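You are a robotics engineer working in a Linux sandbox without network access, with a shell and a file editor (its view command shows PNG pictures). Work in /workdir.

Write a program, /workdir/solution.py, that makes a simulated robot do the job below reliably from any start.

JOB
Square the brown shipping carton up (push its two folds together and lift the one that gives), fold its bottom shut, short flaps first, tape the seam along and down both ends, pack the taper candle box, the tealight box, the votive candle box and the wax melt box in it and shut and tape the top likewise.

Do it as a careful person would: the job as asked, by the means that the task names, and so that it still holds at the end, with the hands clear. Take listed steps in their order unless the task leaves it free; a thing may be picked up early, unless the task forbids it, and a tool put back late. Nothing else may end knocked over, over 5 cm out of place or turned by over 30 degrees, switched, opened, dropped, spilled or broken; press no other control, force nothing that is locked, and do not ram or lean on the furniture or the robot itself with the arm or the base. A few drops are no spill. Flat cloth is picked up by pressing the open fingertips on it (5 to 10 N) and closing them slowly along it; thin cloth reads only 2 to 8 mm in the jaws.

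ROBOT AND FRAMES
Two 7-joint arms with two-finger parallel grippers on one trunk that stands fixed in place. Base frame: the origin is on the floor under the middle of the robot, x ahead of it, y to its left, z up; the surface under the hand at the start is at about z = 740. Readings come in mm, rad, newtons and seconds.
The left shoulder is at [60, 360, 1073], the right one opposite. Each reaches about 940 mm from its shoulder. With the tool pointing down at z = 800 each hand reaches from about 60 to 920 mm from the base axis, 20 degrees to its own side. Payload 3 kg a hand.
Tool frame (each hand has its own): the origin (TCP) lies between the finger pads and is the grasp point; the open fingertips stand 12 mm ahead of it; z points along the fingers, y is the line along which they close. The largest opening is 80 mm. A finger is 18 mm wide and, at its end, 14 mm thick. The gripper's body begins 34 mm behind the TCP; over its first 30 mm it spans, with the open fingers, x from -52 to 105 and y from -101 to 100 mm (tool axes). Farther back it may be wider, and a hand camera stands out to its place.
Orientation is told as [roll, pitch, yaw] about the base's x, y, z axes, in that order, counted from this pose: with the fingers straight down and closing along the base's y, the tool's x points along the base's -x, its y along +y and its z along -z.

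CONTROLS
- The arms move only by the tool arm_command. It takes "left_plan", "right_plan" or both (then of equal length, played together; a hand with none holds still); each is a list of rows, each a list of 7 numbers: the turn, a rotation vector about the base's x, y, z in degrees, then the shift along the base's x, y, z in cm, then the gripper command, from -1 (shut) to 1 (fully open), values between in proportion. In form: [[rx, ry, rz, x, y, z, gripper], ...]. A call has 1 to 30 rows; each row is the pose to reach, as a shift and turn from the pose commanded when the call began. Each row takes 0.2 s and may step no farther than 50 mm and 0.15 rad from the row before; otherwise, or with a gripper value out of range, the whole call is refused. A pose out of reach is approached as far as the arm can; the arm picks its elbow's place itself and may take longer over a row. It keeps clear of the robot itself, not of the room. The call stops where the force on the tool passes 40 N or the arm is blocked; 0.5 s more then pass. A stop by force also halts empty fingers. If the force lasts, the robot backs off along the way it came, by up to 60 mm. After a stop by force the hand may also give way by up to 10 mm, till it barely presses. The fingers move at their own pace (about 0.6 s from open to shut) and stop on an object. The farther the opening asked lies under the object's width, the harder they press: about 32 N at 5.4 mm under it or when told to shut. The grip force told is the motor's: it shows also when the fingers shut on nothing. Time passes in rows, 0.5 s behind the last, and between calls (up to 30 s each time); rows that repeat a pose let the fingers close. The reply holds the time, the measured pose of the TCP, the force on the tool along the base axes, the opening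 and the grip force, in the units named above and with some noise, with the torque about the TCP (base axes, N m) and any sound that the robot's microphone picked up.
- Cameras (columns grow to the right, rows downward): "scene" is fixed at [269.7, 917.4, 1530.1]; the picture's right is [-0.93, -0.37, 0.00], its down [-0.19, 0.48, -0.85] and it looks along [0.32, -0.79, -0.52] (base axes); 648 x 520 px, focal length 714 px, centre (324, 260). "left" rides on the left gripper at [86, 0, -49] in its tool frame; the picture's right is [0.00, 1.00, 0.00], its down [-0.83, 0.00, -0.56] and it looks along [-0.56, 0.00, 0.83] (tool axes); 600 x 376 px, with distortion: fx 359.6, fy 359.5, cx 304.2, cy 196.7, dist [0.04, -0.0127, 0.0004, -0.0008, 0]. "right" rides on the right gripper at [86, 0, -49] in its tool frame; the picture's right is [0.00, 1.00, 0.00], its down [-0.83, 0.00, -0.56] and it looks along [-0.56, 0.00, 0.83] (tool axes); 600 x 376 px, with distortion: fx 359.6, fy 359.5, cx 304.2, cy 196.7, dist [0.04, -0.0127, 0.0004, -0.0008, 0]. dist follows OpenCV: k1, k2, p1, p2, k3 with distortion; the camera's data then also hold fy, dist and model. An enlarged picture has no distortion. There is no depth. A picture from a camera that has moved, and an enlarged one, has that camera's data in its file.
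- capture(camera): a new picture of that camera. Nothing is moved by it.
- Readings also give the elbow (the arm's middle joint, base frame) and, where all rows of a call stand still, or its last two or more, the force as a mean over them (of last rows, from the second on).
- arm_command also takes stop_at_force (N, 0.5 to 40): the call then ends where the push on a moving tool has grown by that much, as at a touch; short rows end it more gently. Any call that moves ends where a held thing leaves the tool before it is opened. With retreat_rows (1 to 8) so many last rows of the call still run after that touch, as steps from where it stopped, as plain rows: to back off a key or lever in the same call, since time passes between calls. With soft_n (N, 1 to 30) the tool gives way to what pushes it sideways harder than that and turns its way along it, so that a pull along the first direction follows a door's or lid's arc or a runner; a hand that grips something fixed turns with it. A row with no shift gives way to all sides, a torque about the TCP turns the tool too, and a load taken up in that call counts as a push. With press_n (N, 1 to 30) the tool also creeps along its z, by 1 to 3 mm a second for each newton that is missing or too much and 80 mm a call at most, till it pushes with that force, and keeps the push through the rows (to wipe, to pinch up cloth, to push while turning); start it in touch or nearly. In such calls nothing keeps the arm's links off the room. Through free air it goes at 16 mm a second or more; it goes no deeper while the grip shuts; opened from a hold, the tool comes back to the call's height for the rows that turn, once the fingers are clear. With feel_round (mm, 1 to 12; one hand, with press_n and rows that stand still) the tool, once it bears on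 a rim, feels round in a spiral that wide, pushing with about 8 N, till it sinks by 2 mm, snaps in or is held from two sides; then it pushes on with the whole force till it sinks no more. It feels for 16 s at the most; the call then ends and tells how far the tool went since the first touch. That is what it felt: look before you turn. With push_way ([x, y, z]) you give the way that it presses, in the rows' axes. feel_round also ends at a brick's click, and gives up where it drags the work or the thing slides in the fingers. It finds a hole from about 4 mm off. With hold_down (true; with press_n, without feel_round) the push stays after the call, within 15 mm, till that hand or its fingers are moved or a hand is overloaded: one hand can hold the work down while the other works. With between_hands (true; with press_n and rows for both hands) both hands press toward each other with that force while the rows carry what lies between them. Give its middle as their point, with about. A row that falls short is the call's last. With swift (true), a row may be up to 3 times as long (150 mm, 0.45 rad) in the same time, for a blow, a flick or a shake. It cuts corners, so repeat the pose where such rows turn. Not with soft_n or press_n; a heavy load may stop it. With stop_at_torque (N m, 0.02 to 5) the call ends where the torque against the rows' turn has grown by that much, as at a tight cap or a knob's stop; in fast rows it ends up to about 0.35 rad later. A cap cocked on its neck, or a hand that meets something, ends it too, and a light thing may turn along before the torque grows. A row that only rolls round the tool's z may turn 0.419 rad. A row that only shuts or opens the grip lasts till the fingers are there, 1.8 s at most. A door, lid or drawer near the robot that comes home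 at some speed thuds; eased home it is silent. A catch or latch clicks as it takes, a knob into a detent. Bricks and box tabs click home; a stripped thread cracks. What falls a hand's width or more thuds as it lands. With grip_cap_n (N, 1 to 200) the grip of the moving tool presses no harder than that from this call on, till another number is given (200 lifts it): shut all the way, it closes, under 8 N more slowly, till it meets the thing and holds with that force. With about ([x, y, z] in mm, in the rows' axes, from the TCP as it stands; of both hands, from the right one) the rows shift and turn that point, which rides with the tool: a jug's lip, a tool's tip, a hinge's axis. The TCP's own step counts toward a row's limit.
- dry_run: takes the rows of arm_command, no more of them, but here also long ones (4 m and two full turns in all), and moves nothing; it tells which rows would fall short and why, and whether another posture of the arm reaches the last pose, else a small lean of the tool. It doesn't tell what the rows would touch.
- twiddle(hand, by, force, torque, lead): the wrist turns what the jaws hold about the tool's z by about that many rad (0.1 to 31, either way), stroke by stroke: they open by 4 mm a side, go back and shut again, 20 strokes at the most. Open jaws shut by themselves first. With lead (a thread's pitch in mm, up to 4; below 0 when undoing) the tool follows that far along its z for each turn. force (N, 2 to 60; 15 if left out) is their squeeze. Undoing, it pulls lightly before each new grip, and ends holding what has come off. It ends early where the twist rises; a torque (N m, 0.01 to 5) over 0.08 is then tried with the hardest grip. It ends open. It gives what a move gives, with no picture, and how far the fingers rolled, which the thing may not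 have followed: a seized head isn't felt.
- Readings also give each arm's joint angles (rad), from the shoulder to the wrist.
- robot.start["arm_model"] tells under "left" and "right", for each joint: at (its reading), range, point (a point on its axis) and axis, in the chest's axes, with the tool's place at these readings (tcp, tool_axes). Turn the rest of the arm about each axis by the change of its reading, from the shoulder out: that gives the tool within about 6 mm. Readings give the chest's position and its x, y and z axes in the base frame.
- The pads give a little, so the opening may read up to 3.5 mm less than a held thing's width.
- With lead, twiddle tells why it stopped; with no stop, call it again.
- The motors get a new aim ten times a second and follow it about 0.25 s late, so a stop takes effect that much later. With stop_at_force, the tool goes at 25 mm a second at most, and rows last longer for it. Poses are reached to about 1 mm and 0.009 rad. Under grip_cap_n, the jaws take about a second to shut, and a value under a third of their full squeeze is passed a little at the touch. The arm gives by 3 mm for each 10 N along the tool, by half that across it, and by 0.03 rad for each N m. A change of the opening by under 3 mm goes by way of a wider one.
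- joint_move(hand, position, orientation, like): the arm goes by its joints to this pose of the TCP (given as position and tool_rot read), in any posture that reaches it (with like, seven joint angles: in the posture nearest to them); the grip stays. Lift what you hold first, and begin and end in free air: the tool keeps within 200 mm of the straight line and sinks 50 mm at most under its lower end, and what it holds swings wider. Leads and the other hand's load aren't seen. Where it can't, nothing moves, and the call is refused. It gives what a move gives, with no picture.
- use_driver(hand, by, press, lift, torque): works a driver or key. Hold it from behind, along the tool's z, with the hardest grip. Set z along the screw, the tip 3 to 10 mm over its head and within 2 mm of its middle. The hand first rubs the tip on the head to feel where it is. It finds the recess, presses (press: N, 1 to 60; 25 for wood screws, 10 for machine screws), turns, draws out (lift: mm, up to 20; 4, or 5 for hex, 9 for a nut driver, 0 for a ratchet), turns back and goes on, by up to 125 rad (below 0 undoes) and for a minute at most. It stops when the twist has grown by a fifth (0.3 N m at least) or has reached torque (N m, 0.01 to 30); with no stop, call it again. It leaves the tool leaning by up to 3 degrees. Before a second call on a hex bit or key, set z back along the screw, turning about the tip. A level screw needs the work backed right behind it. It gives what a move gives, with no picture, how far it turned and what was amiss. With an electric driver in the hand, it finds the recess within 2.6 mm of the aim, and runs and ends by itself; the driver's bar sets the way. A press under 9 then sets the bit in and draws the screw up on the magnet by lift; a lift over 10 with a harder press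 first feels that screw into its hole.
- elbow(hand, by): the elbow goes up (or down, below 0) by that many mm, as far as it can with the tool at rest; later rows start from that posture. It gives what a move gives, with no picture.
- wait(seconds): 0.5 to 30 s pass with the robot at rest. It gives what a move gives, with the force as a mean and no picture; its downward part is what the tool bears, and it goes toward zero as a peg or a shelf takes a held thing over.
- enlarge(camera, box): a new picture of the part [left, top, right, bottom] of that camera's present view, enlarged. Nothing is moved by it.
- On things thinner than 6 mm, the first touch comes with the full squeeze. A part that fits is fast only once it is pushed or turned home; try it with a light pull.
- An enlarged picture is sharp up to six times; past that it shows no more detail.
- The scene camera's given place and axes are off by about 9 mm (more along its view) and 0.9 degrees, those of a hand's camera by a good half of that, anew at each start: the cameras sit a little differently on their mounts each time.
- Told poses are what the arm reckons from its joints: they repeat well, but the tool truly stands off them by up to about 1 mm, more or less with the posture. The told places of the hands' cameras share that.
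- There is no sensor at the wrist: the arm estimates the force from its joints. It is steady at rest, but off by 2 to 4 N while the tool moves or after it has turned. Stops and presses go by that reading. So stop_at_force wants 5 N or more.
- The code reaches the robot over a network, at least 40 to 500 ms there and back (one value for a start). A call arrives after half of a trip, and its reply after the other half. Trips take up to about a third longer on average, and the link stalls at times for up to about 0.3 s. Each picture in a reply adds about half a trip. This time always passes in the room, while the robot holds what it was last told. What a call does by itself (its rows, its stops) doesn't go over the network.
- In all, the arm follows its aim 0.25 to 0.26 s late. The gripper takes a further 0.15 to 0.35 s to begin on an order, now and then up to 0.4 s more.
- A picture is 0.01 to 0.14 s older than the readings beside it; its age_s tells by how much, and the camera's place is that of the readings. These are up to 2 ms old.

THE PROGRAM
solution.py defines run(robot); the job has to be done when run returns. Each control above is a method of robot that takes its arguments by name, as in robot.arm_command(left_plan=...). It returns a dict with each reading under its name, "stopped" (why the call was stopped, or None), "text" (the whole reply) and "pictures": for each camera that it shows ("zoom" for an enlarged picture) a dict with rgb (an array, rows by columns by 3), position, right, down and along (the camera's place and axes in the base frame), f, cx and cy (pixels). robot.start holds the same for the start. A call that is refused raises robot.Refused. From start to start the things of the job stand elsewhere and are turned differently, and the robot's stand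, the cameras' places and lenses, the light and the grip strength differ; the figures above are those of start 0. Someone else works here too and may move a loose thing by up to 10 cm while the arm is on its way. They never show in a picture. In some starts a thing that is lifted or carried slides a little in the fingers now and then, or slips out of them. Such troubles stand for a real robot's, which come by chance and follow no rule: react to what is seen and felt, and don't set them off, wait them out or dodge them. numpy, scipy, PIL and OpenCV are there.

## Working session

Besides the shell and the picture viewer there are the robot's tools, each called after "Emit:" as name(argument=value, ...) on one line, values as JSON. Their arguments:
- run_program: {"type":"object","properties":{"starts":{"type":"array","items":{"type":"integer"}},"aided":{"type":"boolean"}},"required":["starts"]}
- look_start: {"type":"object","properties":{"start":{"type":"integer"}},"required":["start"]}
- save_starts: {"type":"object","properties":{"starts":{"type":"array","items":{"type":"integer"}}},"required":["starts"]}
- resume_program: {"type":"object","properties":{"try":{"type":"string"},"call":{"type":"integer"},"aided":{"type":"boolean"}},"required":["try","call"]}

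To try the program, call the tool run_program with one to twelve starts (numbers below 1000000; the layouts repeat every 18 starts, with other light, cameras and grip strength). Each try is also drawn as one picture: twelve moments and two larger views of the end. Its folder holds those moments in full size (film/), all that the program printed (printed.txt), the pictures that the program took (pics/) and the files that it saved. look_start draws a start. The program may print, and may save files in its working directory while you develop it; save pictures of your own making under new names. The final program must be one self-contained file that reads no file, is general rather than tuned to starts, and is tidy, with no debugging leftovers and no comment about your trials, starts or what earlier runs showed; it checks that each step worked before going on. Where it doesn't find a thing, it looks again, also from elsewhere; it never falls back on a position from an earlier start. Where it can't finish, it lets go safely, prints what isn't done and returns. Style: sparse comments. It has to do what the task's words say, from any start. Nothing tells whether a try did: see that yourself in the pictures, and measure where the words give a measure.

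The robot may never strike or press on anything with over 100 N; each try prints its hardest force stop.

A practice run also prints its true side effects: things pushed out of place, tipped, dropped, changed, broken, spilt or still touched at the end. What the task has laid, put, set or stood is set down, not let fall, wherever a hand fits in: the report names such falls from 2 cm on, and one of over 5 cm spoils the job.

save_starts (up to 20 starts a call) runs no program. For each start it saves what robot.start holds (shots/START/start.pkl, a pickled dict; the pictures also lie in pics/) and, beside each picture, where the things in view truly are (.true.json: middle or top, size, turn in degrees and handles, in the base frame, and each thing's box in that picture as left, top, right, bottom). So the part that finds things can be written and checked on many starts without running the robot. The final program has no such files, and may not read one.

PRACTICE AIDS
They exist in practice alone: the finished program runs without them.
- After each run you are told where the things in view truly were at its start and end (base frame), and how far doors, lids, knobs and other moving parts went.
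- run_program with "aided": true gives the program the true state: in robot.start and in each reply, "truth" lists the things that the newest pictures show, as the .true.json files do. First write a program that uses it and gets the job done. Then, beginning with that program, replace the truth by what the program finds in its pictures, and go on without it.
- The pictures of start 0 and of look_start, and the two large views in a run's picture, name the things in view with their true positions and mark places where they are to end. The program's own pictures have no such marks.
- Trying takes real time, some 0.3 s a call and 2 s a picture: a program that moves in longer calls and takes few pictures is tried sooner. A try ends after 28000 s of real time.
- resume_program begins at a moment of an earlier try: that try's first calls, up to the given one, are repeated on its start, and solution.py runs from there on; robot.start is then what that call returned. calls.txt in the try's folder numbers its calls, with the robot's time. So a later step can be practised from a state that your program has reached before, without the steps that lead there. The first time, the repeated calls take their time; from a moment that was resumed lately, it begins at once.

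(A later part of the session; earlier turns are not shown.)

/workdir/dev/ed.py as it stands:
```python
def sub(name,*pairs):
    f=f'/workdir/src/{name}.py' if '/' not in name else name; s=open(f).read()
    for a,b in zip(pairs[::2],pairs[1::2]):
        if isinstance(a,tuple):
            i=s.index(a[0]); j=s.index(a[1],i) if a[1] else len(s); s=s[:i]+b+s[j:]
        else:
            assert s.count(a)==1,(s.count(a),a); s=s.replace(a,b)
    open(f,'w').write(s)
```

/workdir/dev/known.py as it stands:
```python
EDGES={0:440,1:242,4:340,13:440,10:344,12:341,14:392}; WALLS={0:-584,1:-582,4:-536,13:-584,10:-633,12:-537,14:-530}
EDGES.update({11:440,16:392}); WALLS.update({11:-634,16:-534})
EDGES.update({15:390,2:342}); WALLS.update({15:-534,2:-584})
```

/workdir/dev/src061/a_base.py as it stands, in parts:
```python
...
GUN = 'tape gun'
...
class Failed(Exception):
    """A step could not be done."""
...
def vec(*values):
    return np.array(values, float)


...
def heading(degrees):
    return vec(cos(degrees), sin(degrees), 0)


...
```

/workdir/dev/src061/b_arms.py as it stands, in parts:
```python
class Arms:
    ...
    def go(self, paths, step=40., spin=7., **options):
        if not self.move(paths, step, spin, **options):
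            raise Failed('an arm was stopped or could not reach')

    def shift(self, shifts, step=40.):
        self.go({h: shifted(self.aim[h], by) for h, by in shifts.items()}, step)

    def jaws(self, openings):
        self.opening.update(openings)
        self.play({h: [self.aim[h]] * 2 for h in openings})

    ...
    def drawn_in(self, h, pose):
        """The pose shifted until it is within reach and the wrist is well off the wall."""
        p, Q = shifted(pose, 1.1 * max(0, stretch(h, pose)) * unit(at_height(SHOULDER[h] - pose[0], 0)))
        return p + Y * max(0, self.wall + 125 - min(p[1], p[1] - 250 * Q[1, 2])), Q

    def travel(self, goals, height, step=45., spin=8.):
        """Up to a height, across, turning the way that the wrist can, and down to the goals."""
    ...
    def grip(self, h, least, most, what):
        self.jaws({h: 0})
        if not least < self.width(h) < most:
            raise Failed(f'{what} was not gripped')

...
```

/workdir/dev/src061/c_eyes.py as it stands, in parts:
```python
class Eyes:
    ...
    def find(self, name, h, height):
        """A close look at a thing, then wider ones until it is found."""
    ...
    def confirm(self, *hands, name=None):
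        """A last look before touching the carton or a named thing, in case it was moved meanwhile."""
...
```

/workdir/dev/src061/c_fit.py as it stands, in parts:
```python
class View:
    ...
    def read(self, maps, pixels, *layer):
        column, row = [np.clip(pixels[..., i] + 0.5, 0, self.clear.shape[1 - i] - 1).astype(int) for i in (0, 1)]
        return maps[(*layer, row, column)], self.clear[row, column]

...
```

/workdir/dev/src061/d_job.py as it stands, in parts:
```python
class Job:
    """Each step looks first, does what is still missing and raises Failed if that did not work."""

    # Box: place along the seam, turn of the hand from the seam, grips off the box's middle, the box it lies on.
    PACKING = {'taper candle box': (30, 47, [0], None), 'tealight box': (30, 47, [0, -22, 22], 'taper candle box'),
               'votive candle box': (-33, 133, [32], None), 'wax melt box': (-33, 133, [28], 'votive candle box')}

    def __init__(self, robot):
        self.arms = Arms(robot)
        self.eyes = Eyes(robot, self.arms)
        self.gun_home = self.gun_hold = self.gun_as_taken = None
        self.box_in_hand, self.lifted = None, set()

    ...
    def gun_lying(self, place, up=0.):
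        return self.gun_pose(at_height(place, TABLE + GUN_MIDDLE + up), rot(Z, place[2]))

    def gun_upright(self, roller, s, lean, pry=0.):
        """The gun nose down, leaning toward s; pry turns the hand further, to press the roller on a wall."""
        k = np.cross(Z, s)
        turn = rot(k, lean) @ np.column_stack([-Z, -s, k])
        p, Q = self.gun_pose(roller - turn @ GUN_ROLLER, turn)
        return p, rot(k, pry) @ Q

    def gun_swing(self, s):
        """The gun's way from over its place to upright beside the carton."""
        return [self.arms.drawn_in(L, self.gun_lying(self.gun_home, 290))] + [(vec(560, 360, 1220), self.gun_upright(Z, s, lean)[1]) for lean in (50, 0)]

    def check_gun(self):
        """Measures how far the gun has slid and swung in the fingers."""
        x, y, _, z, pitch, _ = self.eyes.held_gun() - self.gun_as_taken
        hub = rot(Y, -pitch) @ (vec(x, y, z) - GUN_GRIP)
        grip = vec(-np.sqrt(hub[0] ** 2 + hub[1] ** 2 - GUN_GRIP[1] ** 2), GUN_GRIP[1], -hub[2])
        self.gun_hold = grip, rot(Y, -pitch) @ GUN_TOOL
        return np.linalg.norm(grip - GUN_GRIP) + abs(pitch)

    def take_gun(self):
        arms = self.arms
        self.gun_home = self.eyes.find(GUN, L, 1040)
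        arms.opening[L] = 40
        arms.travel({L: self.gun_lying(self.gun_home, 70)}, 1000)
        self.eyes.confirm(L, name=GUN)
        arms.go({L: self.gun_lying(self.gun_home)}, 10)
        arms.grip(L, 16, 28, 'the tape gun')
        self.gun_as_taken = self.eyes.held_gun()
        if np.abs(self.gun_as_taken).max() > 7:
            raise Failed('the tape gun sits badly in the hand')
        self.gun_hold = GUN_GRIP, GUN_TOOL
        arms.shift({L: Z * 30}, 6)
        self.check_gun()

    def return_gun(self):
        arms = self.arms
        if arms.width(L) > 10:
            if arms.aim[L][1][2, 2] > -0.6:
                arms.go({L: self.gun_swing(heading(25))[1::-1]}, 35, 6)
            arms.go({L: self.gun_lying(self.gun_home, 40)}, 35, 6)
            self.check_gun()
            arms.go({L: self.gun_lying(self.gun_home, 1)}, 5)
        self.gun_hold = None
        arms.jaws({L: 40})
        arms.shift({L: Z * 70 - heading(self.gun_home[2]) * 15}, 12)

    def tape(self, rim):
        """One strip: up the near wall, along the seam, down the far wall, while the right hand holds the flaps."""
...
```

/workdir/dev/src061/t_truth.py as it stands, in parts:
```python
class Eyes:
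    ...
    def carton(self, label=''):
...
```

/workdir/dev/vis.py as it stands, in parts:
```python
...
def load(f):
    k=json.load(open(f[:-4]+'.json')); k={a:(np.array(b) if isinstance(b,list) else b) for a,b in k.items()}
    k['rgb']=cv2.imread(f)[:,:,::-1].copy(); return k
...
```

View /workdir/v/m.png

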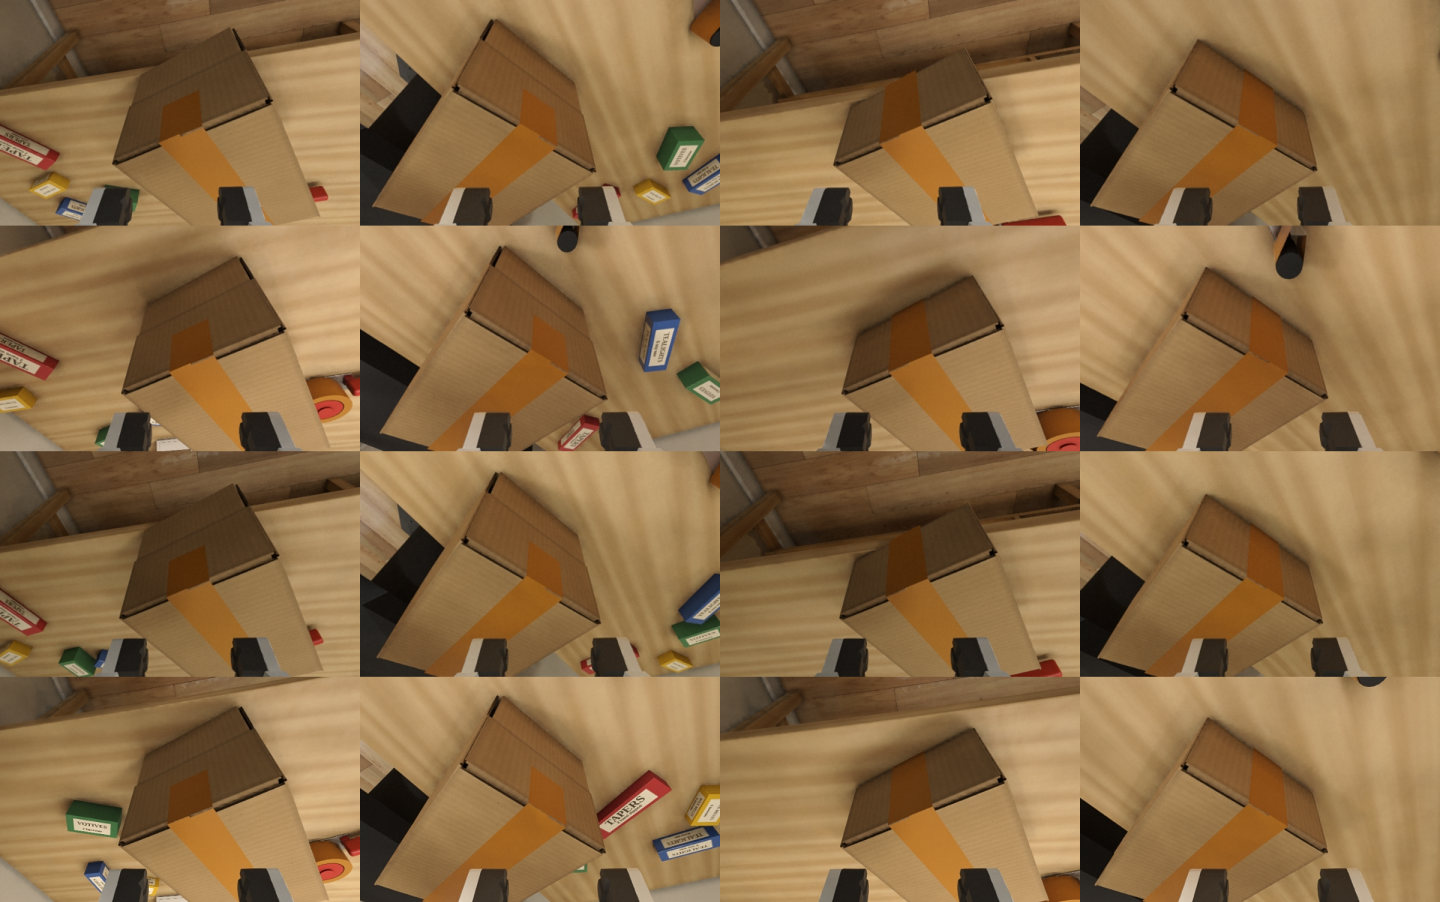

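```bash
cd /workdir && python3 - <<'E'
exec(open('dev/ed.py').read())
sub('d_job',
"'taper candle box': (30, 47, [0], None)","'taper candle box': (30, 47, [6], None)",
('    def gun_swing(self, s):','    def check_gun'),
'''    def gun_swing(self, s):
        """The poses in which the gun is turned upright, clear of the carton."""
        return [(vec(560, 360, 1220), self.gun_upright(Z, s, lean)[1]) for lean in (50, 0)]

    def gun_over(self, place):
        return self.arms.drawn_in(L, self.gun_lying(place, 290))

''',
('        self.gun_home = self.eyes.find(GUN, L, 1040)','        arms.grip(L, 16, 28'),
'''        place = self.eyes.find(GUN, L, 1040)
        arms.opening[L] = 40
        arms.travel({L: self.gun_lying(place, 70)}, 1000)
        self.eyes.confirm(L, name=GUN)
        arms.go({L: self.gun_lying(place)}, 10)
        if self.gun_home is None:
            self.gun_home = place
''',
'''        arms.shift({L: Z * 30}, 6)
        self.check_gun()
''','''        arms.shift({L: Z * 30}, 6)
        self.check_gun()
        arms.go({L: self.gun_over(place)}, 25)
''',
"self.gun_swing(heading(25))[1::-1]}","[self.gun_swing(heading(25))[0], self.gun_over(self.gun_home)]}",
'''            arms.go({L: self.gun_lying(self.gun_home, 1)}, 5)
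        self.gun_hold = None
        arms.jaws({L: 40})
        arms.shift({L: Z * 70 - heading(self.gun_home[2]) * 15}, 12)
''','''            arms.go({L: self.gun_lying(self.gun_home, 1)}, 5)
            self.eyes.places[GUN], self.gun_home = self.gun_home, None
        self.gun_hold = None
        arms.jaws({L: 40})
        arms.shift({L: Z * 40 - arms.aim[L][1][:, 2] * 33}, 12)
''')
sub('b_arms',"""            raise Failed('an arm was stopped or could not reach')""","""            raise Failed(self.last['stopped'] or 'an arm could not reach')""")
E
grep -n "gun_swing\|gun_home" src/d_job.py; python3 - <<'E'
import pickle
print(pickle.load(open('/workdir/shots/0/start.pkl','rb')).get('stopped'))
E
python3 dev/fake.py 2>&1 | tail -22 | cut -c1-200; ./mk fails=5
```

```text
13:        self.gun_home = self.gun_hold = self.gun_as_taken = None
287:    def gun_swing(self, s):
309:        if self.gun_home is None:
310:            self.gun_home = place
324:                arms.go({L: [self.gun_swing(heading(25))[0], self.gun_over(self.gun_home)]}, 35, 6)
325:            arms.go({L: self.gun_lying(self.gun_home, 40)}, 35, 6)
327:            arms.go({L: self.gun_lying(self.gun_home, 1)}, 5)
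328:            self.eyes.places[GUN], self.gun_home = self.gun_home, None
355:        arms.go({L: self.gun_swing(s) + [roller(*here)]}, 35, 6)
None
0: t 885 [537.  67.  21.] take_gun/l/far 4; return_gun/l/far 4; pack/r/far 5;
1: t 933 [469.   7.  16.] turn_over/l/wrist 5;
2: t 899 [499.  37.  20.] turn_over/l/wrist 1;
3: wax [ 841.  -57. -128.]-> [811. -57.] 20  t 912 [510.  57.  21.]
4: tea [818. -17.  93.]-> [ 818. -167.] 20  t 931 [487.  27.  18.]
5: tea [ 883. -181.  161.]-> [ 843. -181.] 20  t 926 [510.  47.  20.]
6: t 917 [489.  27.  19.] turn_over/l/wrist 2;
7: tea [810. -28.  76.]-> [790. -38.] 20  t 934 [497.  37.  20.] turn_over/l/wrist 2;
8: tap [ 462. -467.  -57.]-> [ 462. -437.] 0  wax [ 822. -453. -132.]-> [ 822. -403.] 0  t 974 [493.  37.  20.] turn_over/l/wrist 1;
9: t 919 [495.  37.  20.] turn_over/l/wrist 1;
10: wax [ 617. -507. -165.]-> [ 607. -507.] 0  t 962 [501.  37.  20.] turn_over/l/wrist 1;
11: tea [ 901. -147.   48.]-> [ 851. -257.] 20  t 928 [537.  67.  21.] slide/r/far 3; take_gun/l/wrist 10; tape/l/wrist 5; return_gun/l/wrist 10; shut/l/wrist 9;
12: tap [591. -30.  26.]-> [ 681. -140.] 0  t 908 [498.  37.  20.] turn_over/l/wrist 1;
13: vot [ 907. -242.    7.]-> [ 867. -242.] 20  tea [867. -99.  54.]-> [ 827. -119.] 20 LATE  t 945 [537.  67.  21.] slide/r/far 3;
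14: tea [885. -47. -78.]-> [785. -47.] 40  t 936 [499.  37.  20.] turn_over/l/wrist 1; pack/r/far 3;
15: t 884 [497.  37.  20.] turn_over/l/wrist 2;
16: tea [852.   4. 147.]-> [802. -66.] 20  t 941 [499.  37.  20.] slide/r/far 6; turn_over/l/wrist 1;
17: vot [ 710. -456. -174.]-> [ 710. -416.] 0  t 939 [499.  37.  20.] turn_over/l/wrist 1;
```

Emit:
run_program(starts=[20,21,23,24,25,26,27,28], aided=true)

```text
start 20: the program ran to its end; ended at 916 s after 499 calls; force stops 0; side effects: votive candle box was let fall 2 cm into its place; picture: runs/062_start20/film.png
truly, at the start (base frame, mm): brown shipping carton middle [530.0, 55.0, 742.0], turned -90.0 degrees; taper candle box middle [435.0, -343.0, 753.0], turned 113.0 degrees; brown shipping carton inside top [485.0, 55.0, 828.0], turned -90.0 degrees; tealight box middle [583.0, -304.0, 757.0], turned -93.0 degrees; votive candle box middle [837.0, -135.0, 761.0], turned -135.0 degrees; wax melt box middle [704.0, -440.0, 754.0], turned 137.0 degrees; brown shipping carton left top flap middle [620.0, 90.0, 749.0], turned to 0.0 degrees (shut 90.0, open 0.0); red tape gun middle [754.0, 221.0, 769.0], turned -80.0 degrees; brown shipping carton left wall middle [530.0, 90.0, 749.0], turned to 2.0 degrees (shut 90.0, open 0.0); brown shipping carton front top flap middle [624.0, 55.0, 742.0], turned to 0.0 degrees (shut 90.0, open 0.0); brown shipping carton left bottom flap middle [440.0, 90.0, 749.0], turned to 0.0 degrees (shut 90.0, open 0.0); brown shipping carton right wall middle [530.0, -150.0, 745.0], turned to 2.0 degrees (shut 90.0, open 0.0); brown shipping carton front bottom flap middle [436.0, 55.0, 742.0], turned to 0.0 degrees (shut 90.0, open 0.0); brown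 shipping carton right top flap middle [620.0, -150.0, 745.0], turned to -0.0 degrees (shut 90.0, open 0.0); brown shipping carton back wall middle [530.0, -115.0, 752.0], turned to 178.0 degrees (shut 90.0, open 0.0); brown shipping carton back top flap middle [624.0, -115.0, 752.0], turned to 0.0 degrees (shut 90.0, open 0.0)
truly, at the end (base frame, mm): brown shipping carton middle [463.0, 111.0, 792.0], turned 23.0 degrees; taper candle box middle [525.0, 44.0, 760.0], turned 69.0 degrees; tealight box middle [524.0, 45.0, 791.0], turned -111.0 degrees; votive candle box middle [805.0, -143.0, 788.0], turned 180.0 degrees; wax melt box middle [704.0, -440.0, 754.0], turned 137.0 degrees; brown shipping carton back top flap middle [533.0, -49.0, 886.0], turned to -1.5 degrees (shut 90.0, open 0.0); brown shipping carton left top flap middle [385.0, -15.0, 882.0], turned to 0.0 degrees (shut 90.0, open 0.0); brown shipping carton back wall middle [533.0, -48.0, 792.0], turned to 91.2 degrees (shut 90.0, open 0.0); brown shipping carton front top flap middle [463.0, 111.0, 886.0], turned to 0.3 degrees (shut 90.0, open 0.0); brown shipping carton right top flap middle [610.0, 78.0, 882.0], turned to 0.0 degrees (shut 90.0, open 0.0); brown shipping carton left wall middle [385.0, -15.0, 792.0], turned to 88.8 degrees (shut 90.0, open 0.0)
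truly, parts that move: brown shipping carton left top flap turns from 90 (shut) to 0 (open) degrees: 0 at the start, 0 to 0 on the way, 0 at the end; brown shipping carton left wall turns from 90 (shut) to 0 (open) degrees: 2 at the start, 2 to 133.9 on the way, 88.8 at the end; brown shipping carton front top flap turns from 90 (shut) to 0 (open) degrees: 0 at the start, -0.3 to 1.2 on the way, 0.3 at the end; brown shipping carton left bottom flap turns from 90 (shut) to 0 (open) degrees: 0 at the start, 0 to 120.4 on the way, 89.7 at the end; brown shipping carton right wall turns from 90 (shut) to 0 (open) degrees: 2 at the start, 2 to 89.8 on the way, 88.8 at the end; brown shipping carton front bottom flap turns from 90 (shut) to 0 (open) degrees: 0 at the start, -1.5 to 90.3 on the way, 90 at the end; brown shipping carton right top flap turns from 90 (shut) to 0 (open) degrees: -0 at the start, -0 to -0 on the way, 0 at the end; brown shipping carton back wall turns from 90 (shut) to 0 (open) degrees: 178 at the start, 46.1 to 178 on the way, 91.2 at the end
Packing the votive candle box: an arm could not be lifted.
Packing the votive candle box: stopped in row 9 (right hand): the force on the tool changed by as much as was asked; the commanded pose now lies on the row's line, as far along as the tool got.
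Packing the votive candle box: stopped in row 9 (right hand): the force on the tool changed by as much as was asked; the commanded pose now lies on the row's line, as far along as the tool got.
Packing the votive candle box: stopped in row 9 (right hand): the force on the tool changed by as much as was asked; the commanded pose now lies on the row's line, as far along as the tool got.
Not done: packing the votive candle box; packing the wax melt box; folding and taping the top; taking the hands away.

start 21: the program ran to its end; ended at 1127 s after 586 calls; force stops 0; side effects: none; picture: runs/062_start21/film.png
truly, at the start (base frame, mm): brown shipping carton middle [562.0, 153.0, 742.0], turned -105.0 degrees; taper candle box middle [600.0, -254.0, 753.0], turned 5.0 degrees; brown shipping carton inside top [519.0, 165.0, 828.0], turned -105.0 degrees; tealight box middle [705.0, -76.0, 757.0], turned -89.0 degrees; votive candle box middle [773.0, -277.0, 761.0], turned -140.0 degrees; wax melt box middle [841.0, -57.0, 754.0], turned -128.0 degrees; brown shipping carton left wall middle [571.0, 187.0, 749.0], turned to 2.0 degrees (shut 90.0, open 0.0); red tape gun middle [766.0, 293.0, 769.0], turned -84.0 degrees; brown shipping carton left top flap middle [658.0, 164.0, 749.0], turned to 0.0 degrees (shut 90.0, open 0.0); brown shipping carton left bottom flap middle [484.0, 210.0, 749.0], turned to 0.0 degrees (shut 90.0, open 0.0); brown shipping carton front top flap middle [652.0, 129.0, 742.0], turned to 0.0 degrees (shut 90.0, open 0.0); brown shipping carton front bottom flap middle [471.0, 177.0, 742.0], turned to 0.0 degrees (shut 90.0, open 0.0); brown shipping carton right top flap middle [597.0, -68.0, 745.0],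 turned to -0.0 degrees (shut 90.0, open 0.0); brown shipping carton back wall middle [518.0, -11.0, 752.0], turned to 178.0 degrees (shut 90.0, open 0.0); brown shipping carton back top flap middle [609.0, -35.0, 752.0], turned to 0.0 degrees (shut 90.0, open 0.0); brown shipping carton back bottom flap middle [428.0, 13.0, 752.0], turned to 0.0 degrees (shut 90.0, open 0.0)
truly, at the end (base frame, mm): brown shipping carton middle [479.0, 134.0, 792.0], turned 22.0 degrees; brown shipping carton back top flap middle [531.0, 14.0, 843.0], turned to 90.3 degrees (shut 90.0, open 0.0); brown shipping carton back wall middle [547.0, -26.0, 792.0], turned to 90.7 degrees (shut 90.0, open 0.0); brown shipping carton left top flap middle [440.0, 25.0, 839.0], turned to 90.0 degrees (shut 90.0, open 0.0); brown shipping carton front top flap middle [496.0, 94.0, 843.0], turned to 90.2 degrees (shut 90.0, open 0.0); brown shipping carton left wall middle [400.0, 8.0, 792.0], turned to 89.3 degrees (shut 90.0, open 0.0)
truly, parts that move: brown shipping carton left wall turns from 90 (shut) to 0 (open) degrees: 2 at the start, 2 to 135 on the way, 89.3 at the end; brown shipping carton left top flap turns from 90 (shut) to 0 (open) degrees: 0 at the start, -0.1 to 103.9 on the way, 90 at the end; brown shipping carton left bottom flap turns from 90 (shut) to 0 (open) degrees: 0 at the start, 0 to 120.1 on the way, 89.7 at the end; brown shipping carton front top flap turns from 90 (shut) to 0 (open) degrees: 0 at the start, -0.5 to 90.3 on the way, 90.2 at the end; brown shipping carton front bottom flap turns from 90 (shut) to 0 (open) degrees: 0 at the start, -1.5 to 90.3 on the way, 90 at the end; brown shipping carton right top flap turns from 90 (shut) to 0 (open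) degrees: -0 at the start, -0 to 110 on the way, 90 at the end; brown shipping carton back wall turns from 90 (shut) to 0 (open) degrees: 178 at the start, 45 to 178 on the way, 90.7 at the end; brown shipping carton back top flap turns from 90 (shut) to 0 (open) degrees: 0 at the start, -1.6 to 90.3 on the way, 90.3 at the end

start 23: the program ran to its end; ended at 1114 s after 585 calls; force stops 0; side effects: none; picture: runs/062_start23/film.png
truly, at the start (base frame, mm): brown shipping carton middle [593.0, 44.0, 742.0], turned -84.0 degrees; taper candle box middle [550.0, -336.0, 753.0], turned 5.0 degrees; brown shipping carton inside top [549.0, 40.0, 829.0], turned -84.0 degrees; tealight box middle [883.0, -181.0, 757.0], turned 161.0 degrees; votive candle box middle [755.0, -278.0, 761.0], turned 14.0 degrees; wax melt box middle [761.0, -384.0, 754.0], turned 8.0 degrees; brown shipping carton right bottom flap middle [524.0, -169.0, 745.0], turned to -0.0 degrees (shut 90.0, open 0.0); brown shipping carton left bottom flap middle [501.0, 70.0, 749.0], turned to 0.0 degrees (shut 90.0, open 0.0); brown shipping carton right wall middle [614.0, -160.0, 745.0], turned to 2.0 degrees (shut 90.0, open 0.0); brown shipping carton left wall middle [590.0, 79.0, 749.0], turned to 2.0 degrees (shut 90.0, open 0.0); brown shipping carton back bottom flap middle [517.0, -134.0, 752.0], turned to 0.0 degrees (shut 90.0, open 0.0); brown shipping carton back wall middle [610.0, -125.0, 752.0], turned to 178.0 degrees (shut 90.0, open 0.0); brown shipping carton front bottom flap middle [500.0, 35.0, 742.0], turned to -0.0 degrees (shut 90.0, open 0.0); brown shipping carton right top flap middle [703.0, -151.0, 745.0], turned to -0.0 degrees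 (shut 90.0, open 0.0); brown shipping carton left top flap middle [680.0, 88.0, 749.0], turned to 0.0 degrees (shut 90.0, open 0.0); brown shipping carton back top flap middle [704.0, -116.0, 752.0], turned to 0.0 degrees (shut 90.0, open 0.0)
truly, at the end (base frame, mm): brown shipping carton middle [510.0, 142.0, 792.0], turned 21.0 degrees; brown shipping carton back top flap middle [559.0, 21.0, 843.0], turned to 90.3 degrees (shut 90.0, open 0.0); brown shipping carton back wall middle [575.0, -19.0, 792.0], turned to 90.7 degrees (shut 90.0, open 0.0); brown shipping carton left top flap middle [469.0, 33.0, 839.0], turned to 90.0 degrees (shut 90.0, open 0.0); brown shipping carton front top flap middle [526.0, 102.0, 843.0], turned to 90.2 degrees (shut 90.0, open 0.0); brown shipping carton left wall middle [429.0, 17.0, 792.0], turned to 89.3 degrees (shut 90.0, open 0.0)
truly, parts that move: brown shipping carton right bottom flap turns from 90 (shut) to 0 (open) degrees: -0 at the start, -0 to 120.7 on the way, 89.7 at the end; brown shipping carton left bottom flap turns from 90 (shut) to 0 (open) degrees: 0 at the start, 0 to 119.8 on the way, 89.7 at the end; brown shipping carton right wall turns from 90 (shut) to 0 (open) degrees: 2 at the start, 2 to 89.9 on the way, 89.3 at the end; brown shipping carton left wall turns from 90 (shut) to 0 (open) degrees: 2 at the start, 2 to 133.6 on the way, 89.3 at the end; brown shipping carton back bottom flap turns from 90 (shut) to 0 (open) degrees: 0 at the start, -3.1 to 90.3 on the way, 90 at the end; brown shipping carton back wall turns from 90 (shut) to 0 (open) degrees: 178 at the start, 46.4 to 178 on the way, 90.7 at the end; brown shipping carton front bottom flap turns from 90 (shut) to 0 (open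) degrees: -0 at the start, -1.5 to 90.3 on the way, 90 at the end; brown shipping carton right top flap turns from 90 (shut) to 0 (open) degrees: -0 at the start, -0 to 109.9 on the way, 90 at the end

start 24: the program ran to its end; ended at 1252 s after 626 calls; force stops 0; side effects: none; picture: runs/062_start24/film.png
truly, at the start (base frame, mm): taper candle box middle [548.0, -289.0, 753.0], turned -166.0 degrees; brown shipping carton inside top [462.0, 99.0, 829.0], turned -87.0 degrees; tealight box middle [738.0, -105.0, 757.0], turned 129.0 degrees; votive candle box middle [769.0, -256.0, 761.0], turned -101.0 degrees; wax melt box middle [524.0, -452.0, 754.0], turned -92.0 degrees; brown shipping carton left top flap middle [594.0, 143.0, 749.0], turned to 0.0 degrees (shut 90.0, open 0.0); brown shipping carton front top flap middle [600.0, 108.0, 742.0], turned to -0.0 degrees (shut 90.0, open 0.0); brown shipping carton right wall middle [519.0, -103.0, 745.0], turned to 2.0 degrees (shut 90.0, open 0.0); brown shipping carton left wall middle [504.0, 137.0, 749.0], turned to 2.0 degrees (shut 90.0, open 0.0); red tape gun middle [683.0, 258.0, 769.0], turned -76.0 degrees; brown shipping carton back wall middle [516.0, -68.0, 752.0], turned to 178.0 degrees (shut 90.0, open 0.0); brown shipping carton back bottom flap middle [423.0, -73.0, 752.0], turned to 0.0 degrees (shut 90.0, open 0.0); brown shipping carton right top flap middle [608.0, -97.0, 745.0], turned to -0.0 degrees (shut 90.0, open 0.0); brown shipping carton back top flap middle [610.0, -62.0, 752.0], turned to 0.0 degrees (shut 90.0, open 0.0); brown shipping carton left bottom flap middle [414.0, 132.0, 749.0], turned to 0.0 degrees (shut 90.0, open 0.0); brown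 shipping carton front bottom flap middle [412.0, 96.0, 742.0], turned to -0.0 degrees (shut 90.0, open 0.0)
truly, at the end (base frame, mm): brown shipping carton middle [463.0, 108.0, 792.0], turned 18.0 degrees; brown shipping carton back top flap middle [506.0, -15.0, 843.0], turned to 90.3 degrees (shut 90.0, open 0.0); brown shipping carton back wall middle [520.0, -56.0, 792.0], turned to 90.8 degrees (shut 90.0, open 0.0); brown shipping carton left top flap middle [417.0, 1.0, 839.0], turned to 90.0 degrees (shut 90.0, open 0.0); brown shipping carton right top flap middle [566.0, 50.0, 839.0], turned to 90.0 degrees (shut 90.0, open 0.0); brown shipping carton left wall middle [376.0, -13.0, 792.0], turned to 89.2 degrees (shut 90.0, open 0.0); brown shipping carton front top flap middle [477.0, 67.0, 843.0], turned to 90.2 degrees (shut 90.0, open 0.0); red tape gun middle [682.0, 256.0, 769.0], turned -76.0 degrees
truly, parts that move: brown shipping carton left top flap turns from 90 (shut) to 0 (open) degrees: 0 at the start, 0 to 103.8 on the way, 90 at the end; brown shipping carton front top flap turns from 90 (shut) to 0 (open) degrees: -0 at the start, -0.2 to 90.3 on the way, 90.2 at the end; brown shipping carton right wall turns from 90 (shut) to 0 (open) degrees: 2 at the start, 2 to 89.9 on the way, 89.2 at the end; brown shipping carton left wall turns from 90 (shut) to 0 (open) degrees: 2 at the start, 2 to 134.2 on the way, 89.2 at the end; brown shipping carton back wall turns from 90 (shut) to 0 (open) degrees: 178 at the start, 45.8 to 178 on the way, 90.8 at the end; brown shipping carton back bottom flap turns from 90 (shut) to 0 (open) degrees: 0 at the start, -2.7 to 90.3 on the way, 90 at the end; brown shipping carton right top flap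 turns from 90 (shut) to 0 (open) degrees: -0 at the start, -0 to 110 on the way, 90 at the end; brown shipping carton back top flap turns from 90 (shut) to 0 (open) degrees: 0 at the start, -1.8 to 90.3 on the way, 90.3 at the end
Packing the wax melt box: the wax melt box was moved.

start 25: the program ran to its end; ended at 1161 s after 613 calls; force stops 0; side effects: none; picture: runs/062_start25/film.png
truly, at the start (base frame, mm): brown shipping carton middle [545.0, 81.0, 742.0], turned -80.0 degrees; taper candle box middle [408.0, -386.0, 753.0], turned 141.0 degrees; brown shipping carton inside top [501.0, 73.0, 828.0], turned -80.0 degrees; tealight box middle [810.0, -28.0, 757.0], turned 76.0 degrees; votive candle box middle [646.0, -272.0, 761.0], turned 14.0 degrees; wax melt box middle [820.0, -380.0, 754.0], turned -7.0 degrees; brown shipping carton left wall middle [539.0, 116.0, 749.0], turned to 2.0 degrees (shut 90.0, open 0.0); brown shipping carton right bottom flap middle [492.0, -136.0, 745.0], turned to -0.0 degrees (shut 90.0, open 0.0); brown shipping carton left bottom flap middle [450.0, 100.0, 749.0], turned to 0.0 degrees (shut 90.0, open 0.0); brown shipping carton back bottom flap middle [482.0, -102.0, 752.0], turned to 0.0 degrees (shut 90.0, open 0.0); brown shipping carton left top flap middle [627.0, 132.0, 749.0], turned to 0.0 degrees (shut 90.0, open 0.0); brown shipping carton front bottom flap middle [452.0, 65.0, 742.0], turned to 0.0 degrees (shut 90.0, open 0.0); brown shipping carton front top flap middle [637.0, 98.0, 742.0], turned to 0.0 degrees (shut 90.0, open 0.0); brown shipping carton right wall middle [581.0, -121.0, 745.0], turned to 2.0 degrees (shut 90.0, open 0.0); brown shipping carton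 back wall middle [575.0, -86.0, 752.0], turned to 178.0 degrees (shut 90.0, open 0.0); brown shipping carton back top flap middle [667.0, -70.0, 752.0], turned to 0.0 degrees (shut 90.0, open 0.0)
truly, at the end (base frame, mm): brown shipping carton middle [457.0, 115.0, 792.0], turned 23.0 degrees; tealight box middle [526.0, 70.0, 791.0], turned 69.0 degrees; brown shipping carton back top flap middle [509.0, -5.0, 843.0], turned to 90.3 degrees (shut 90.0, open 0.0); brown shipping carton back wall middle [526.0, -45.0, 792.0], turned to 90.7 degrees (shut 90.0, open 0.0); brown shipping carton left top flap middle [419.0, 5.0, 839.0], turned to 90.0 degrees (shut 90.0, open 0.0); brown shipping carton left wall middle [379.0, -12.0, 792.0], turned to 89.3 degrees (shut 90.0, open 0.0); brown shipping carton right top flap middle [564.0, 65.0, 839.0], turned to 90.0 degrees (shut 90.0, open 0.0)
truly, parts that move: brown shipping carton left wall turns from 90 (shut) to 0 (open) degrees: 2 at the start, 2 to 135 on the way, 89.3 at the end; brown shipping carton right bottom flap turns from 90 (shut) to 0 (open) degrees: -0 at the start, -0 to 121.2 on the way, 89.7 at the end; brown shipping carton left bottom flap turns from 90 (shut) to 0 (open) degrees: 0 at the start, 0 to 120.9 on the way, 89.7 at the end; brown shipping carton back bottom flap turns from 90 (shut) to 0 (open) degrees: 0 at the start, -3.1 to 90.3 on the way, 90 at the end; brown shipping carton left top flap turns from 90 (shut) to 0 (open) degrees: 0 at the start, 0 to 103.8 on the way, 90 at the end; brown shipping carton front bottom flap turns from 90 (shut) to 0 (open) degrees: 0 at the start, -1.5 to 90.3 on the way, 90 at the end; brown shipping carton front top flap turns from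 90 (shut) to 0 (open) degrees: 0 at the start, -0.1 to 90.3 on the way, 90.2 at the end; brown shipping carton right wall turns from 90 (shut) to 0 (open) degrees: 2 at the start, 2 to 89.9 on the way, 89.3 at the end

start 26: the program ran to its end; ended at 1127 s after 602 calls; force stops 0; side effects: order gun on the floor; picture: runs/062_start26/film.png
truly, at the start (base frame, mm): brown shipping carton middle [486.0, 33.0, 742.0], turned -67.0 degrees; taper candle box middle [462.0, -467.0, 753.0], turned -57.0 degrees; brown shipping carton inside top [445.0, 15.0, 828.0], turned -67.0 degrees; tealight box middle [813.0, -171.0, 757.0], turned 144.0 degrees; votive candle box middle [635.0, -348.0, 761.0], turned -5.0 degrees; wax melt box middle [822.0, -453.0, 754.0], turned -132.0 degrees; brown shipping carton left top flap middle [555.0, 100.0, 749.0], turned to 0.0 degrees (shut 90.0, open 0.0); brown shipping carton front top flap middle [572.0, 69.0, 742.0], turned to 0.0 degrees (shut 90.0, open 0.0); brown shipping carton left wall middle [472.0, 65.0, 749.0], turned to 2.0 degrees (shut 90.0, open 0.0); red tape gun middle [770.0, 138.0, 769.0], turned -79.0 degrees; brown shipping carton left bottom flap middle [389.0, 30.0, 749.0], turned to 0.0 degrees (shut 90.0, open 0.0); brown shipping carton back top flap middle [638.0, -87.0, 752.0], turned to 0.0 degrees (shut 90.0, open 0.0); brown shipping carton front bottom flap middle [399.0, -4.0, 742.0], turned to 0.0 degrees (shut 90.0, open 0.0); brown shipping carton right bottom flap middle [483.0, -191.0, 745.0], turned to -0.0 degrees (shut 90.0, open 0.0); brown shipping carton back wall middle [552.0, -124.0, 752.0], turned to 178.0 degrees (shut 90.0, open 0.0); brown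 shipping carton right top flap middle [649.0, -121.0, 745.0], turned to -0.0 degrees (shut 90.0, open 0.0)
truly, at the end (base frame, mm): brown shipping carton middle [478.0, 120.0, 792.0], turned 21.0 degrees; brown shipping carton back top flap middle [527.0, -2.0, 843.0], turned to 90.3 degrees (shut 90.0, open 0.0); brown shipping carton back wall middle [542.0, -42.0, 792.0], turned to 90.8 degrees (shut 90.0, open 0.0); brown shipping carton left top flap middle [437.0, 11.0, 839.0], turned to 90.0 degrees (shut 90.0, open 0.0); brown shipping carton left wall middle [397.0, -5.0, 792.0], turned to 89.2 degrees (shut 90.0, open 0.0); brown shipping carton right top flap middle [584.0, 66.0, 839.0], turned to 90.0 degrees (shut 90.0, open 0.0)
truly, parts that move: brown shipping carton left top flap turns from 90 (shut) to 0 (open) degrees: 0 at the start, 0 to 103.8 on the way, 90 at the end; brown shipping carton front top flap turns from 90 (shut) to 0 (open) degrees: 0 at the start, -0.2 to 90.3 on the way, 90.2 at the end; brown shipping carton left wall turns from 90 (shut) to 0 (open) degrees: 2 at the start, 2 to 133.4 on the way, 89.2 at the end; brown shipping carton left bottom flap turns from 90 (shut) to 0 (open) degrees: 0 at the start, 0 to 119.8 on the way, 89.7 at the end; brown shipping carton back top flap turns from 90 (shut) to 0 (open) degrees: 0 at the start, -1.8 to 90.3 on the way, 90.3 at the end; brown shipping carton front bottom flap turns from 90 (shut) to 0 (open) degrees: 0 at the start, -1.5 to 90.3 on the way, 90 at the end; brown shipping carton right bottom flap turns from 90 (shut) to 0 (open) degrees: -0 at the start, -0 to 121.1 on the way, 89.7 at the end; brown shipping carton back wall turns from 90 (shut) to 0 (open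) degrees: 178 at the start, 46.6 to 178 on the way, 90.8 at the end
Folding and taping the top: stopped in row 17 (left hand): the held thing left the tool; the commanded pose is now the measured one.

start 27: the program ran to its end; ended at 1264 s after 598 calls; force stops 0; side effects: none; picture: runs/062_start27/film.png
truly, at the start (base frame, mm): brown shipping carton middle [551.0, 148.0, 742.0], turned -115.0 degrees; taper candle box middle [416.0, -375.0, 753.0], turned 156.0 degrees; brown shipping carton inside top [510.0, 167.0, 828.0], turned -115.0 degrees; tealight box middle [773.0, -202.0, 757.0], turned -138.0 degrees; votive candle box middle [443.0, -263.0, 761.0], turned 17.0 degrees; wax melt box middle [724.0, -349.0, 754.0], turned -179.0 degrees; brown shipping carton left wall middle [565.0, 180.0, 749.0], turned to 2.0 degrees (shut 90.0, open 0.0); brown shipping carton left top flap middle [647.0, 142.0, 749.0], turned to 0.0 degrees (shut 90.0, open 0.0); brown shipping carton left bottom flap middle [484.0, 218.0, 749.0], turned to 0.0 degrees (shut 90.0, open 0.0); brown shipping carton right top flap middle [546.0, -76.0, 745.0], turned to -0.0 degrees (shut 90.0, open 0.0); brown shipping carton front top flap middle [636.0, 109.0, 742.0], turned to 0.0 degrees (shut 90.0, open 0.0); brown shipping carton front bottom flap middle [466.0, 188.0, 742.0], turned to 0.0 degrees (shut 90.0, open 0.0); brown shipping carton back top flap middle [564.0, -46.0, 752.0], turned to 0.0 degrees (shut 90.0, open 0.0); red tape gun middle [771.0, 255.0, 769.0], turned -82.0 degrees; brown shipping carton back wall middle [479.0, -6.0, 752.0], turned to 178.0 degrees (shut 90.0, open 0.0); brown shipping carton back bottom flap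 middle [394.0, 34.0, 752.0], turned to 0.0 degrees (shut 90.0, open 0.0)
truly, at the end (base frame, mm): brown shipping carton middle [478.0, 109.0, 792.0], turned 20.0 degrees; brown shipping carton back top flap middle [523.0, -13.0, 843.0], turned to 90.3 degrees (shut 90.0, open 0.0); brown shipping carton back wall middle [537.0, -54.0, 792.0], turned to 90.4 degrees (shut 90.0, open 0.0); brown shipping carton left top flap middle [433.0, 1.0, 839.0], turned to 90.0 degrees (shut 90.0, open 0.0); brown shipping carton right top flap middle [582.0, 54.0, 839.0], turned to 90.0 degrees (shut 90.0, open 0.0); brown shipping carton left wall middle [393.0, -14.0, 792.0], turned to 89.6 degrees (shut 90.0, open 0.0); brown shipping carton front top flap middle [492.0, 68.0, 843.0], turned to 90.2 degrees (shut 90.0, open 0.0)
truly, parts that move: brown shipping carton left wall turns from 90 (shut) to 0 (open) degrees: 2 at the start, 2 to 134 on the way, 89.6 at the end; brown shipping carton left top flap turns from 90 (shut) to 0 (open) degrees: 0 at the start, 0 to 103.8 on the way, 90 at the end; brown shipping carton left bottom flap turns from 90 (shut) to 0 (open) degrees: 0 at the start, 0 to 121.8 on the way, 89.7 at the end; brown shipping carton right top flap turns from 90 (shut) to 0 (open) degrees: -0 at the start, -0 to 110.2 on the way, 90 at the end; brown shipping carton front top flap turns from 90 (shut) to 0 (open) degrees: 0 at the start, -0.4 to 90.3 on the way, 90.2 at the end; brown shipping carton front bottom flap turns from 90 (shut) to 0 (open) degrees: 0 at the start, -1.5 to 90.3 on the way, 90 at the end; brown shipping carton back top flap turns from 90 (shut) to 0 (open) degrees: 0 at the start, -3 to 90.3 on the way, 90.3 at the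 end; brown shipping carton back wall turns from 90 (shut) to 0 (open) degrees: 178 at the start, 46 to 178 on the way, 90.4 at the end

start 28: the program ran to its end; ended at 1175 s after 641 calls; force stops 1, the hardest at 42 N; side effects: none; picture: runs/062_start28/film.png
truly, at the start (base frame, mm): brown shipping carton middle [504.0, 92.0, 742.0], turned -90.0 degrees; taper candle box middle [544.0, -382.0, 753.0], turned 136.0 degrees; brown shipping carton inside top [460.0, 92.0, 829.0], turned -90.0 degrees; tealight box middle [792.0, -183.0, 757.0], turned 134.0 degrees; votive candle box middle [824.0, -326.0, 761.0], turned 159.0 degrees; wax melt box middle [617.0, -507.0, 754.0], turned -165.0 degrees; brown shipping carton left top flap middle [594.0, 128.0, 749.0], turned to 0.0 degrees (shut 90.0, open 0.0); brown shipping carton front top flap middle [598.0, 92.0, 742.0], turned to -0.0 degrees (shut 90.0, open 0.0); brown shipping carton left wall middle [504.0, 127.0, 749.0], turned to 2.0 degrees (shut 90.0, open 0.0); red tape gun middle [754.0, 171.0, 769.0], turned -80.0 degrees; brown shipping carton left bottom flap middle [414.0, 127.0, 749.0], turned to 0.0 degrees (shut 90.0, open 0.0); brown shipping carton right top flap middle [595.0, -113.0, 745.0], turned to -0.0 degrees (shut 90.0, open 0.0); brown shipping carton front bottom flap middle [410.0, 92.0, 742.0], turned to -0.0 degrees (shut 90.0, open 0.0); brown shipping carton back top flap middle [598.0, -77.0, 752.0], turned to 0.0 degrees (shut 90.0, open 0.0); brown shipping carton back wall middle [505.0, -78.0, 752.0], turned to 178.0 degrees (shut 90.0, open 0.0); brown shipping carton back bottom flap middle [411.0, -78.0, 752.0], turned to 0.0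 degrees (shut 90.0, open 0.0)
truly, at the end (base frame, mm): brown shipping carton middle [463.0, 109.0, 792.0], turned 21.0 degrees; brown shipping carton back top flap middle [511.0, -12.0, 843.0], turned to 90.3 degrees (shut 90.0, open 0.0); brown shipping carton back wall middle [526.0, -53.0, 792.0], turned to 90.7 degrees (shut 90.0, open 0.0); brown shipping carton right top flap middle [568.0, 55.0, 839.0], turned to 90.0 degrees (shut 90.0, open 0.0); brown shipping carton front top flap middle [478.0, 69.0, 843.0], turned to 90.2 degrees (shut 90.0, open 0.0)
truly, parts that move: brown shipping carton left top flap turns from 90 (shut) to 0 (open) degrees: 0 at the start, 0 to 103.8 on the way, 90 at the end; brown shipping carton front top flap turns from 90 (shut) to 0 (open) degrees: -0 at the start, -0.3 to 90.3 on the way, 90.2 at the end; brown shipping carton left wall turns from 90 (shut) to 0 (open) degrees: 2 at the start, 2 to 135 on the way, 89.3 at the end; brown shipping carton left bottom flap turns from 90 (shut) to 0 (open) degrees: 0 at the start, 0 to 121.3 on the way, 89.7 at the end; brown shipping carton right top flap turns from 90 (shut) to 0 (open) degrees: -0 at the start, -0 to 110 on the way, 90 at the end; brown shipping carton front bottom flap turns from 90 (shut) to 0 (open) degrees: -0 at the start, -1.5 to 90.3 on the way, 90 at the end; brown shipping carton back top flap turns from 90 (shut) to 0 (open) degrees: 0 at the start, -2.3 to 90.3 on the way, 90.3 at the end; brown shipping carton back wall turns from 90 (shut) to 0 (open) degrees: 178 at the start, 45 to 178 on the way, 90.7 at the end
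Squaring the carton: stopped in row 29 (right hand): the force on the tool passed its limit at 42 N (the readings are from after the stop); the commanded pose is now the measured one.
```

```bash
cd /workdir; ./c 062 | grep -v "==\|set_down\|heard: snap" | cut -c1-170; echo; awk '$1>=390' runs/062_start20/dbg.txt | cut -c1-150; echo;  awk '$1>=490' runs/062_start26/dbg.txt | cut -c1-150
```

```text
-- 062_start20
386 !! stopped in row 5 (right hand): the held thing left the tool; the commanded pose is now the measured one
386 FAILED Failed('an arm could not be lifted') ['pack:1456', 'travel:299', 'rise:315']
422 FAILED Failed("stopped in row 9 (right hand): the force on the tool changed by as much as was asked; the commanded pose now lies on the row's line, as far along as th
457 FAILED Failed("stopped in row 9 (right hand): the force on the tool changed by as much as was asked; the commanded pose now lies on the row's line, as far along as th
493 FAILED Failed("stopped in row 9 (right hand): the force on the tool changed by as much as was asked; the commanded pose now lies on the row's line, as far along as th
-- 062_start21
540 !! heard: rip, rip, rip, snap, rip
-- 062_start23
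-- 062_start24
422 FAILED Failed('the wax melt box was moved') ['pack:1448', 'confirm:861']
-- 062_start25
325 !! left SHORT: row 2 (row 2: joint 5, 6 at its end ; short by 37.0 mm and 0.0 rad)
-- 062_start26
567 !! heard: thud stopped in row 17 (left hand): the held thing left the tool; the commanded pose is now the measured one
567 FAILED Failed('stopped in row 17 (left hand): the held thing left the tool; the commanded pose is now the measured one') ['shut:1084', 'tape:1255', 'return_gun:1196']
568 !! heard: thud
-- 062_start27
-- 062_start28
98 !! stopped in row 29 (right hand): the force on the tool passed its limit at 42 N (the readings are from after the stop); the commanded pose is now the m
98 FAILED Failed('stopped in row 29 (right hand): the force on the tool passed its limit at 42 N (the readings are from after the stop); the commanded pose is now the mea
594 !! heard: rip, rip, rip, snap, rip

393 == packing the votive candle box t 745
402 C [497.  32.  23.  91.  -2.  -0.   0.   0.] 0.73 err [-0.8  0.7  0.4 -0.2]
418 found votive candle box [ 812.6 -116.  -105.8] [ 9.6 28. ] 0.2
422 FAILED Failed("stopped in row 9 (right hand): the force on the tool changed by as much as was asked; the commanded pose now lies on the row's line
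428 == packing the votive candle box t 802
437 C [497.  33.  23.  91.  -2.  -0.   0.  -0.] 0.72 err [-0.8  1.   0.4 -0.1]
453 found votive candle box [ 812.2 -115.8 -105.2] [ 9.2 28.2] 64.8
457 FAILED Failed("stopped in row 9 (right hand): the force on the tool changed by as much as was asked; the commanded pose now lies on the row's line
464 == packing the votive candle box t 861
473 C [497.  32.  23.  91.  -2.  -0.   0.  -0.] 0.74 err [-0.8  0.9  0.4 -0.1]
489 found votive candle box [ 813.  -115.8 -106.2] [ 9.  27.2] 73.8
493 FAILED Failed("stopped in row 9 (right hand): the force on the tool changed by as much as was asked; the commanded pose now lies on the row's line

490 C [509.  39.  21.  91.  -1.  86.  42.  87.] 0.78 err [-1.1  0.1 -0.1 -0.1]
490 == fold_long_flap t 919
502 C [509.  40.  21.  91.  44.  87.  42.  88.] 0.78 err [-0.2  1.2 -0.   0.1]
502 == tape t 943
511 found tape gun [784.6 101.7 -79. ] [-0.8 -0.4] 0.0
516 grip 21.9 33.0
518 held_gun [-0.8 -0.5  0.  -1.3  0.3 -0.7]
521 held_gun [-1.  -0.4  0.  -1.6  0.3 -0.7]
526 held_gun [-0.8  0.1  0.  -1.4  0.1 -0.7]
541 held_gun [-0.8  0.2  0.  -1.4  0.1 -0.9]
542 !! heard: rip, rip, rip
546 held_gun [ 2.1  0.5  0.  -0.3 -0.4 -0.7]
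547 !! heard: rip, rip
549 !! heard: rip, rip, rip, rip
550 !! heard: rip, rip, rip, rip, rip
551 !! heard: rip
555 held_gun [ 2.5  0.3  0.  -0.3 -0.2 -0.6]
557 !! heard: rip, rip, rip
558 !! heard: snap
567 !! heard: thud stopped in row 17 (left hand): the held thing left the tool; the commanded pose is now the measured one
567 FAILED Failed('stopped in row 17 (left hand): the held thing left the tool; the commanded pose is now the measured one') ['shut:1084', 'tape:1255'
568 !! heard: thud
572 == folding and taping the top t 1086
583 C [510.  39.  21.  91.  73.  84.  72.  84.] 0.67 err [-0.1 -0.2 -0.1  0.1]
583 == taped t 1099
583 tape_cover #############################################
593 tape_cover ###########
596 tape_cover ###########
596 == taking the hands away t 1119
```

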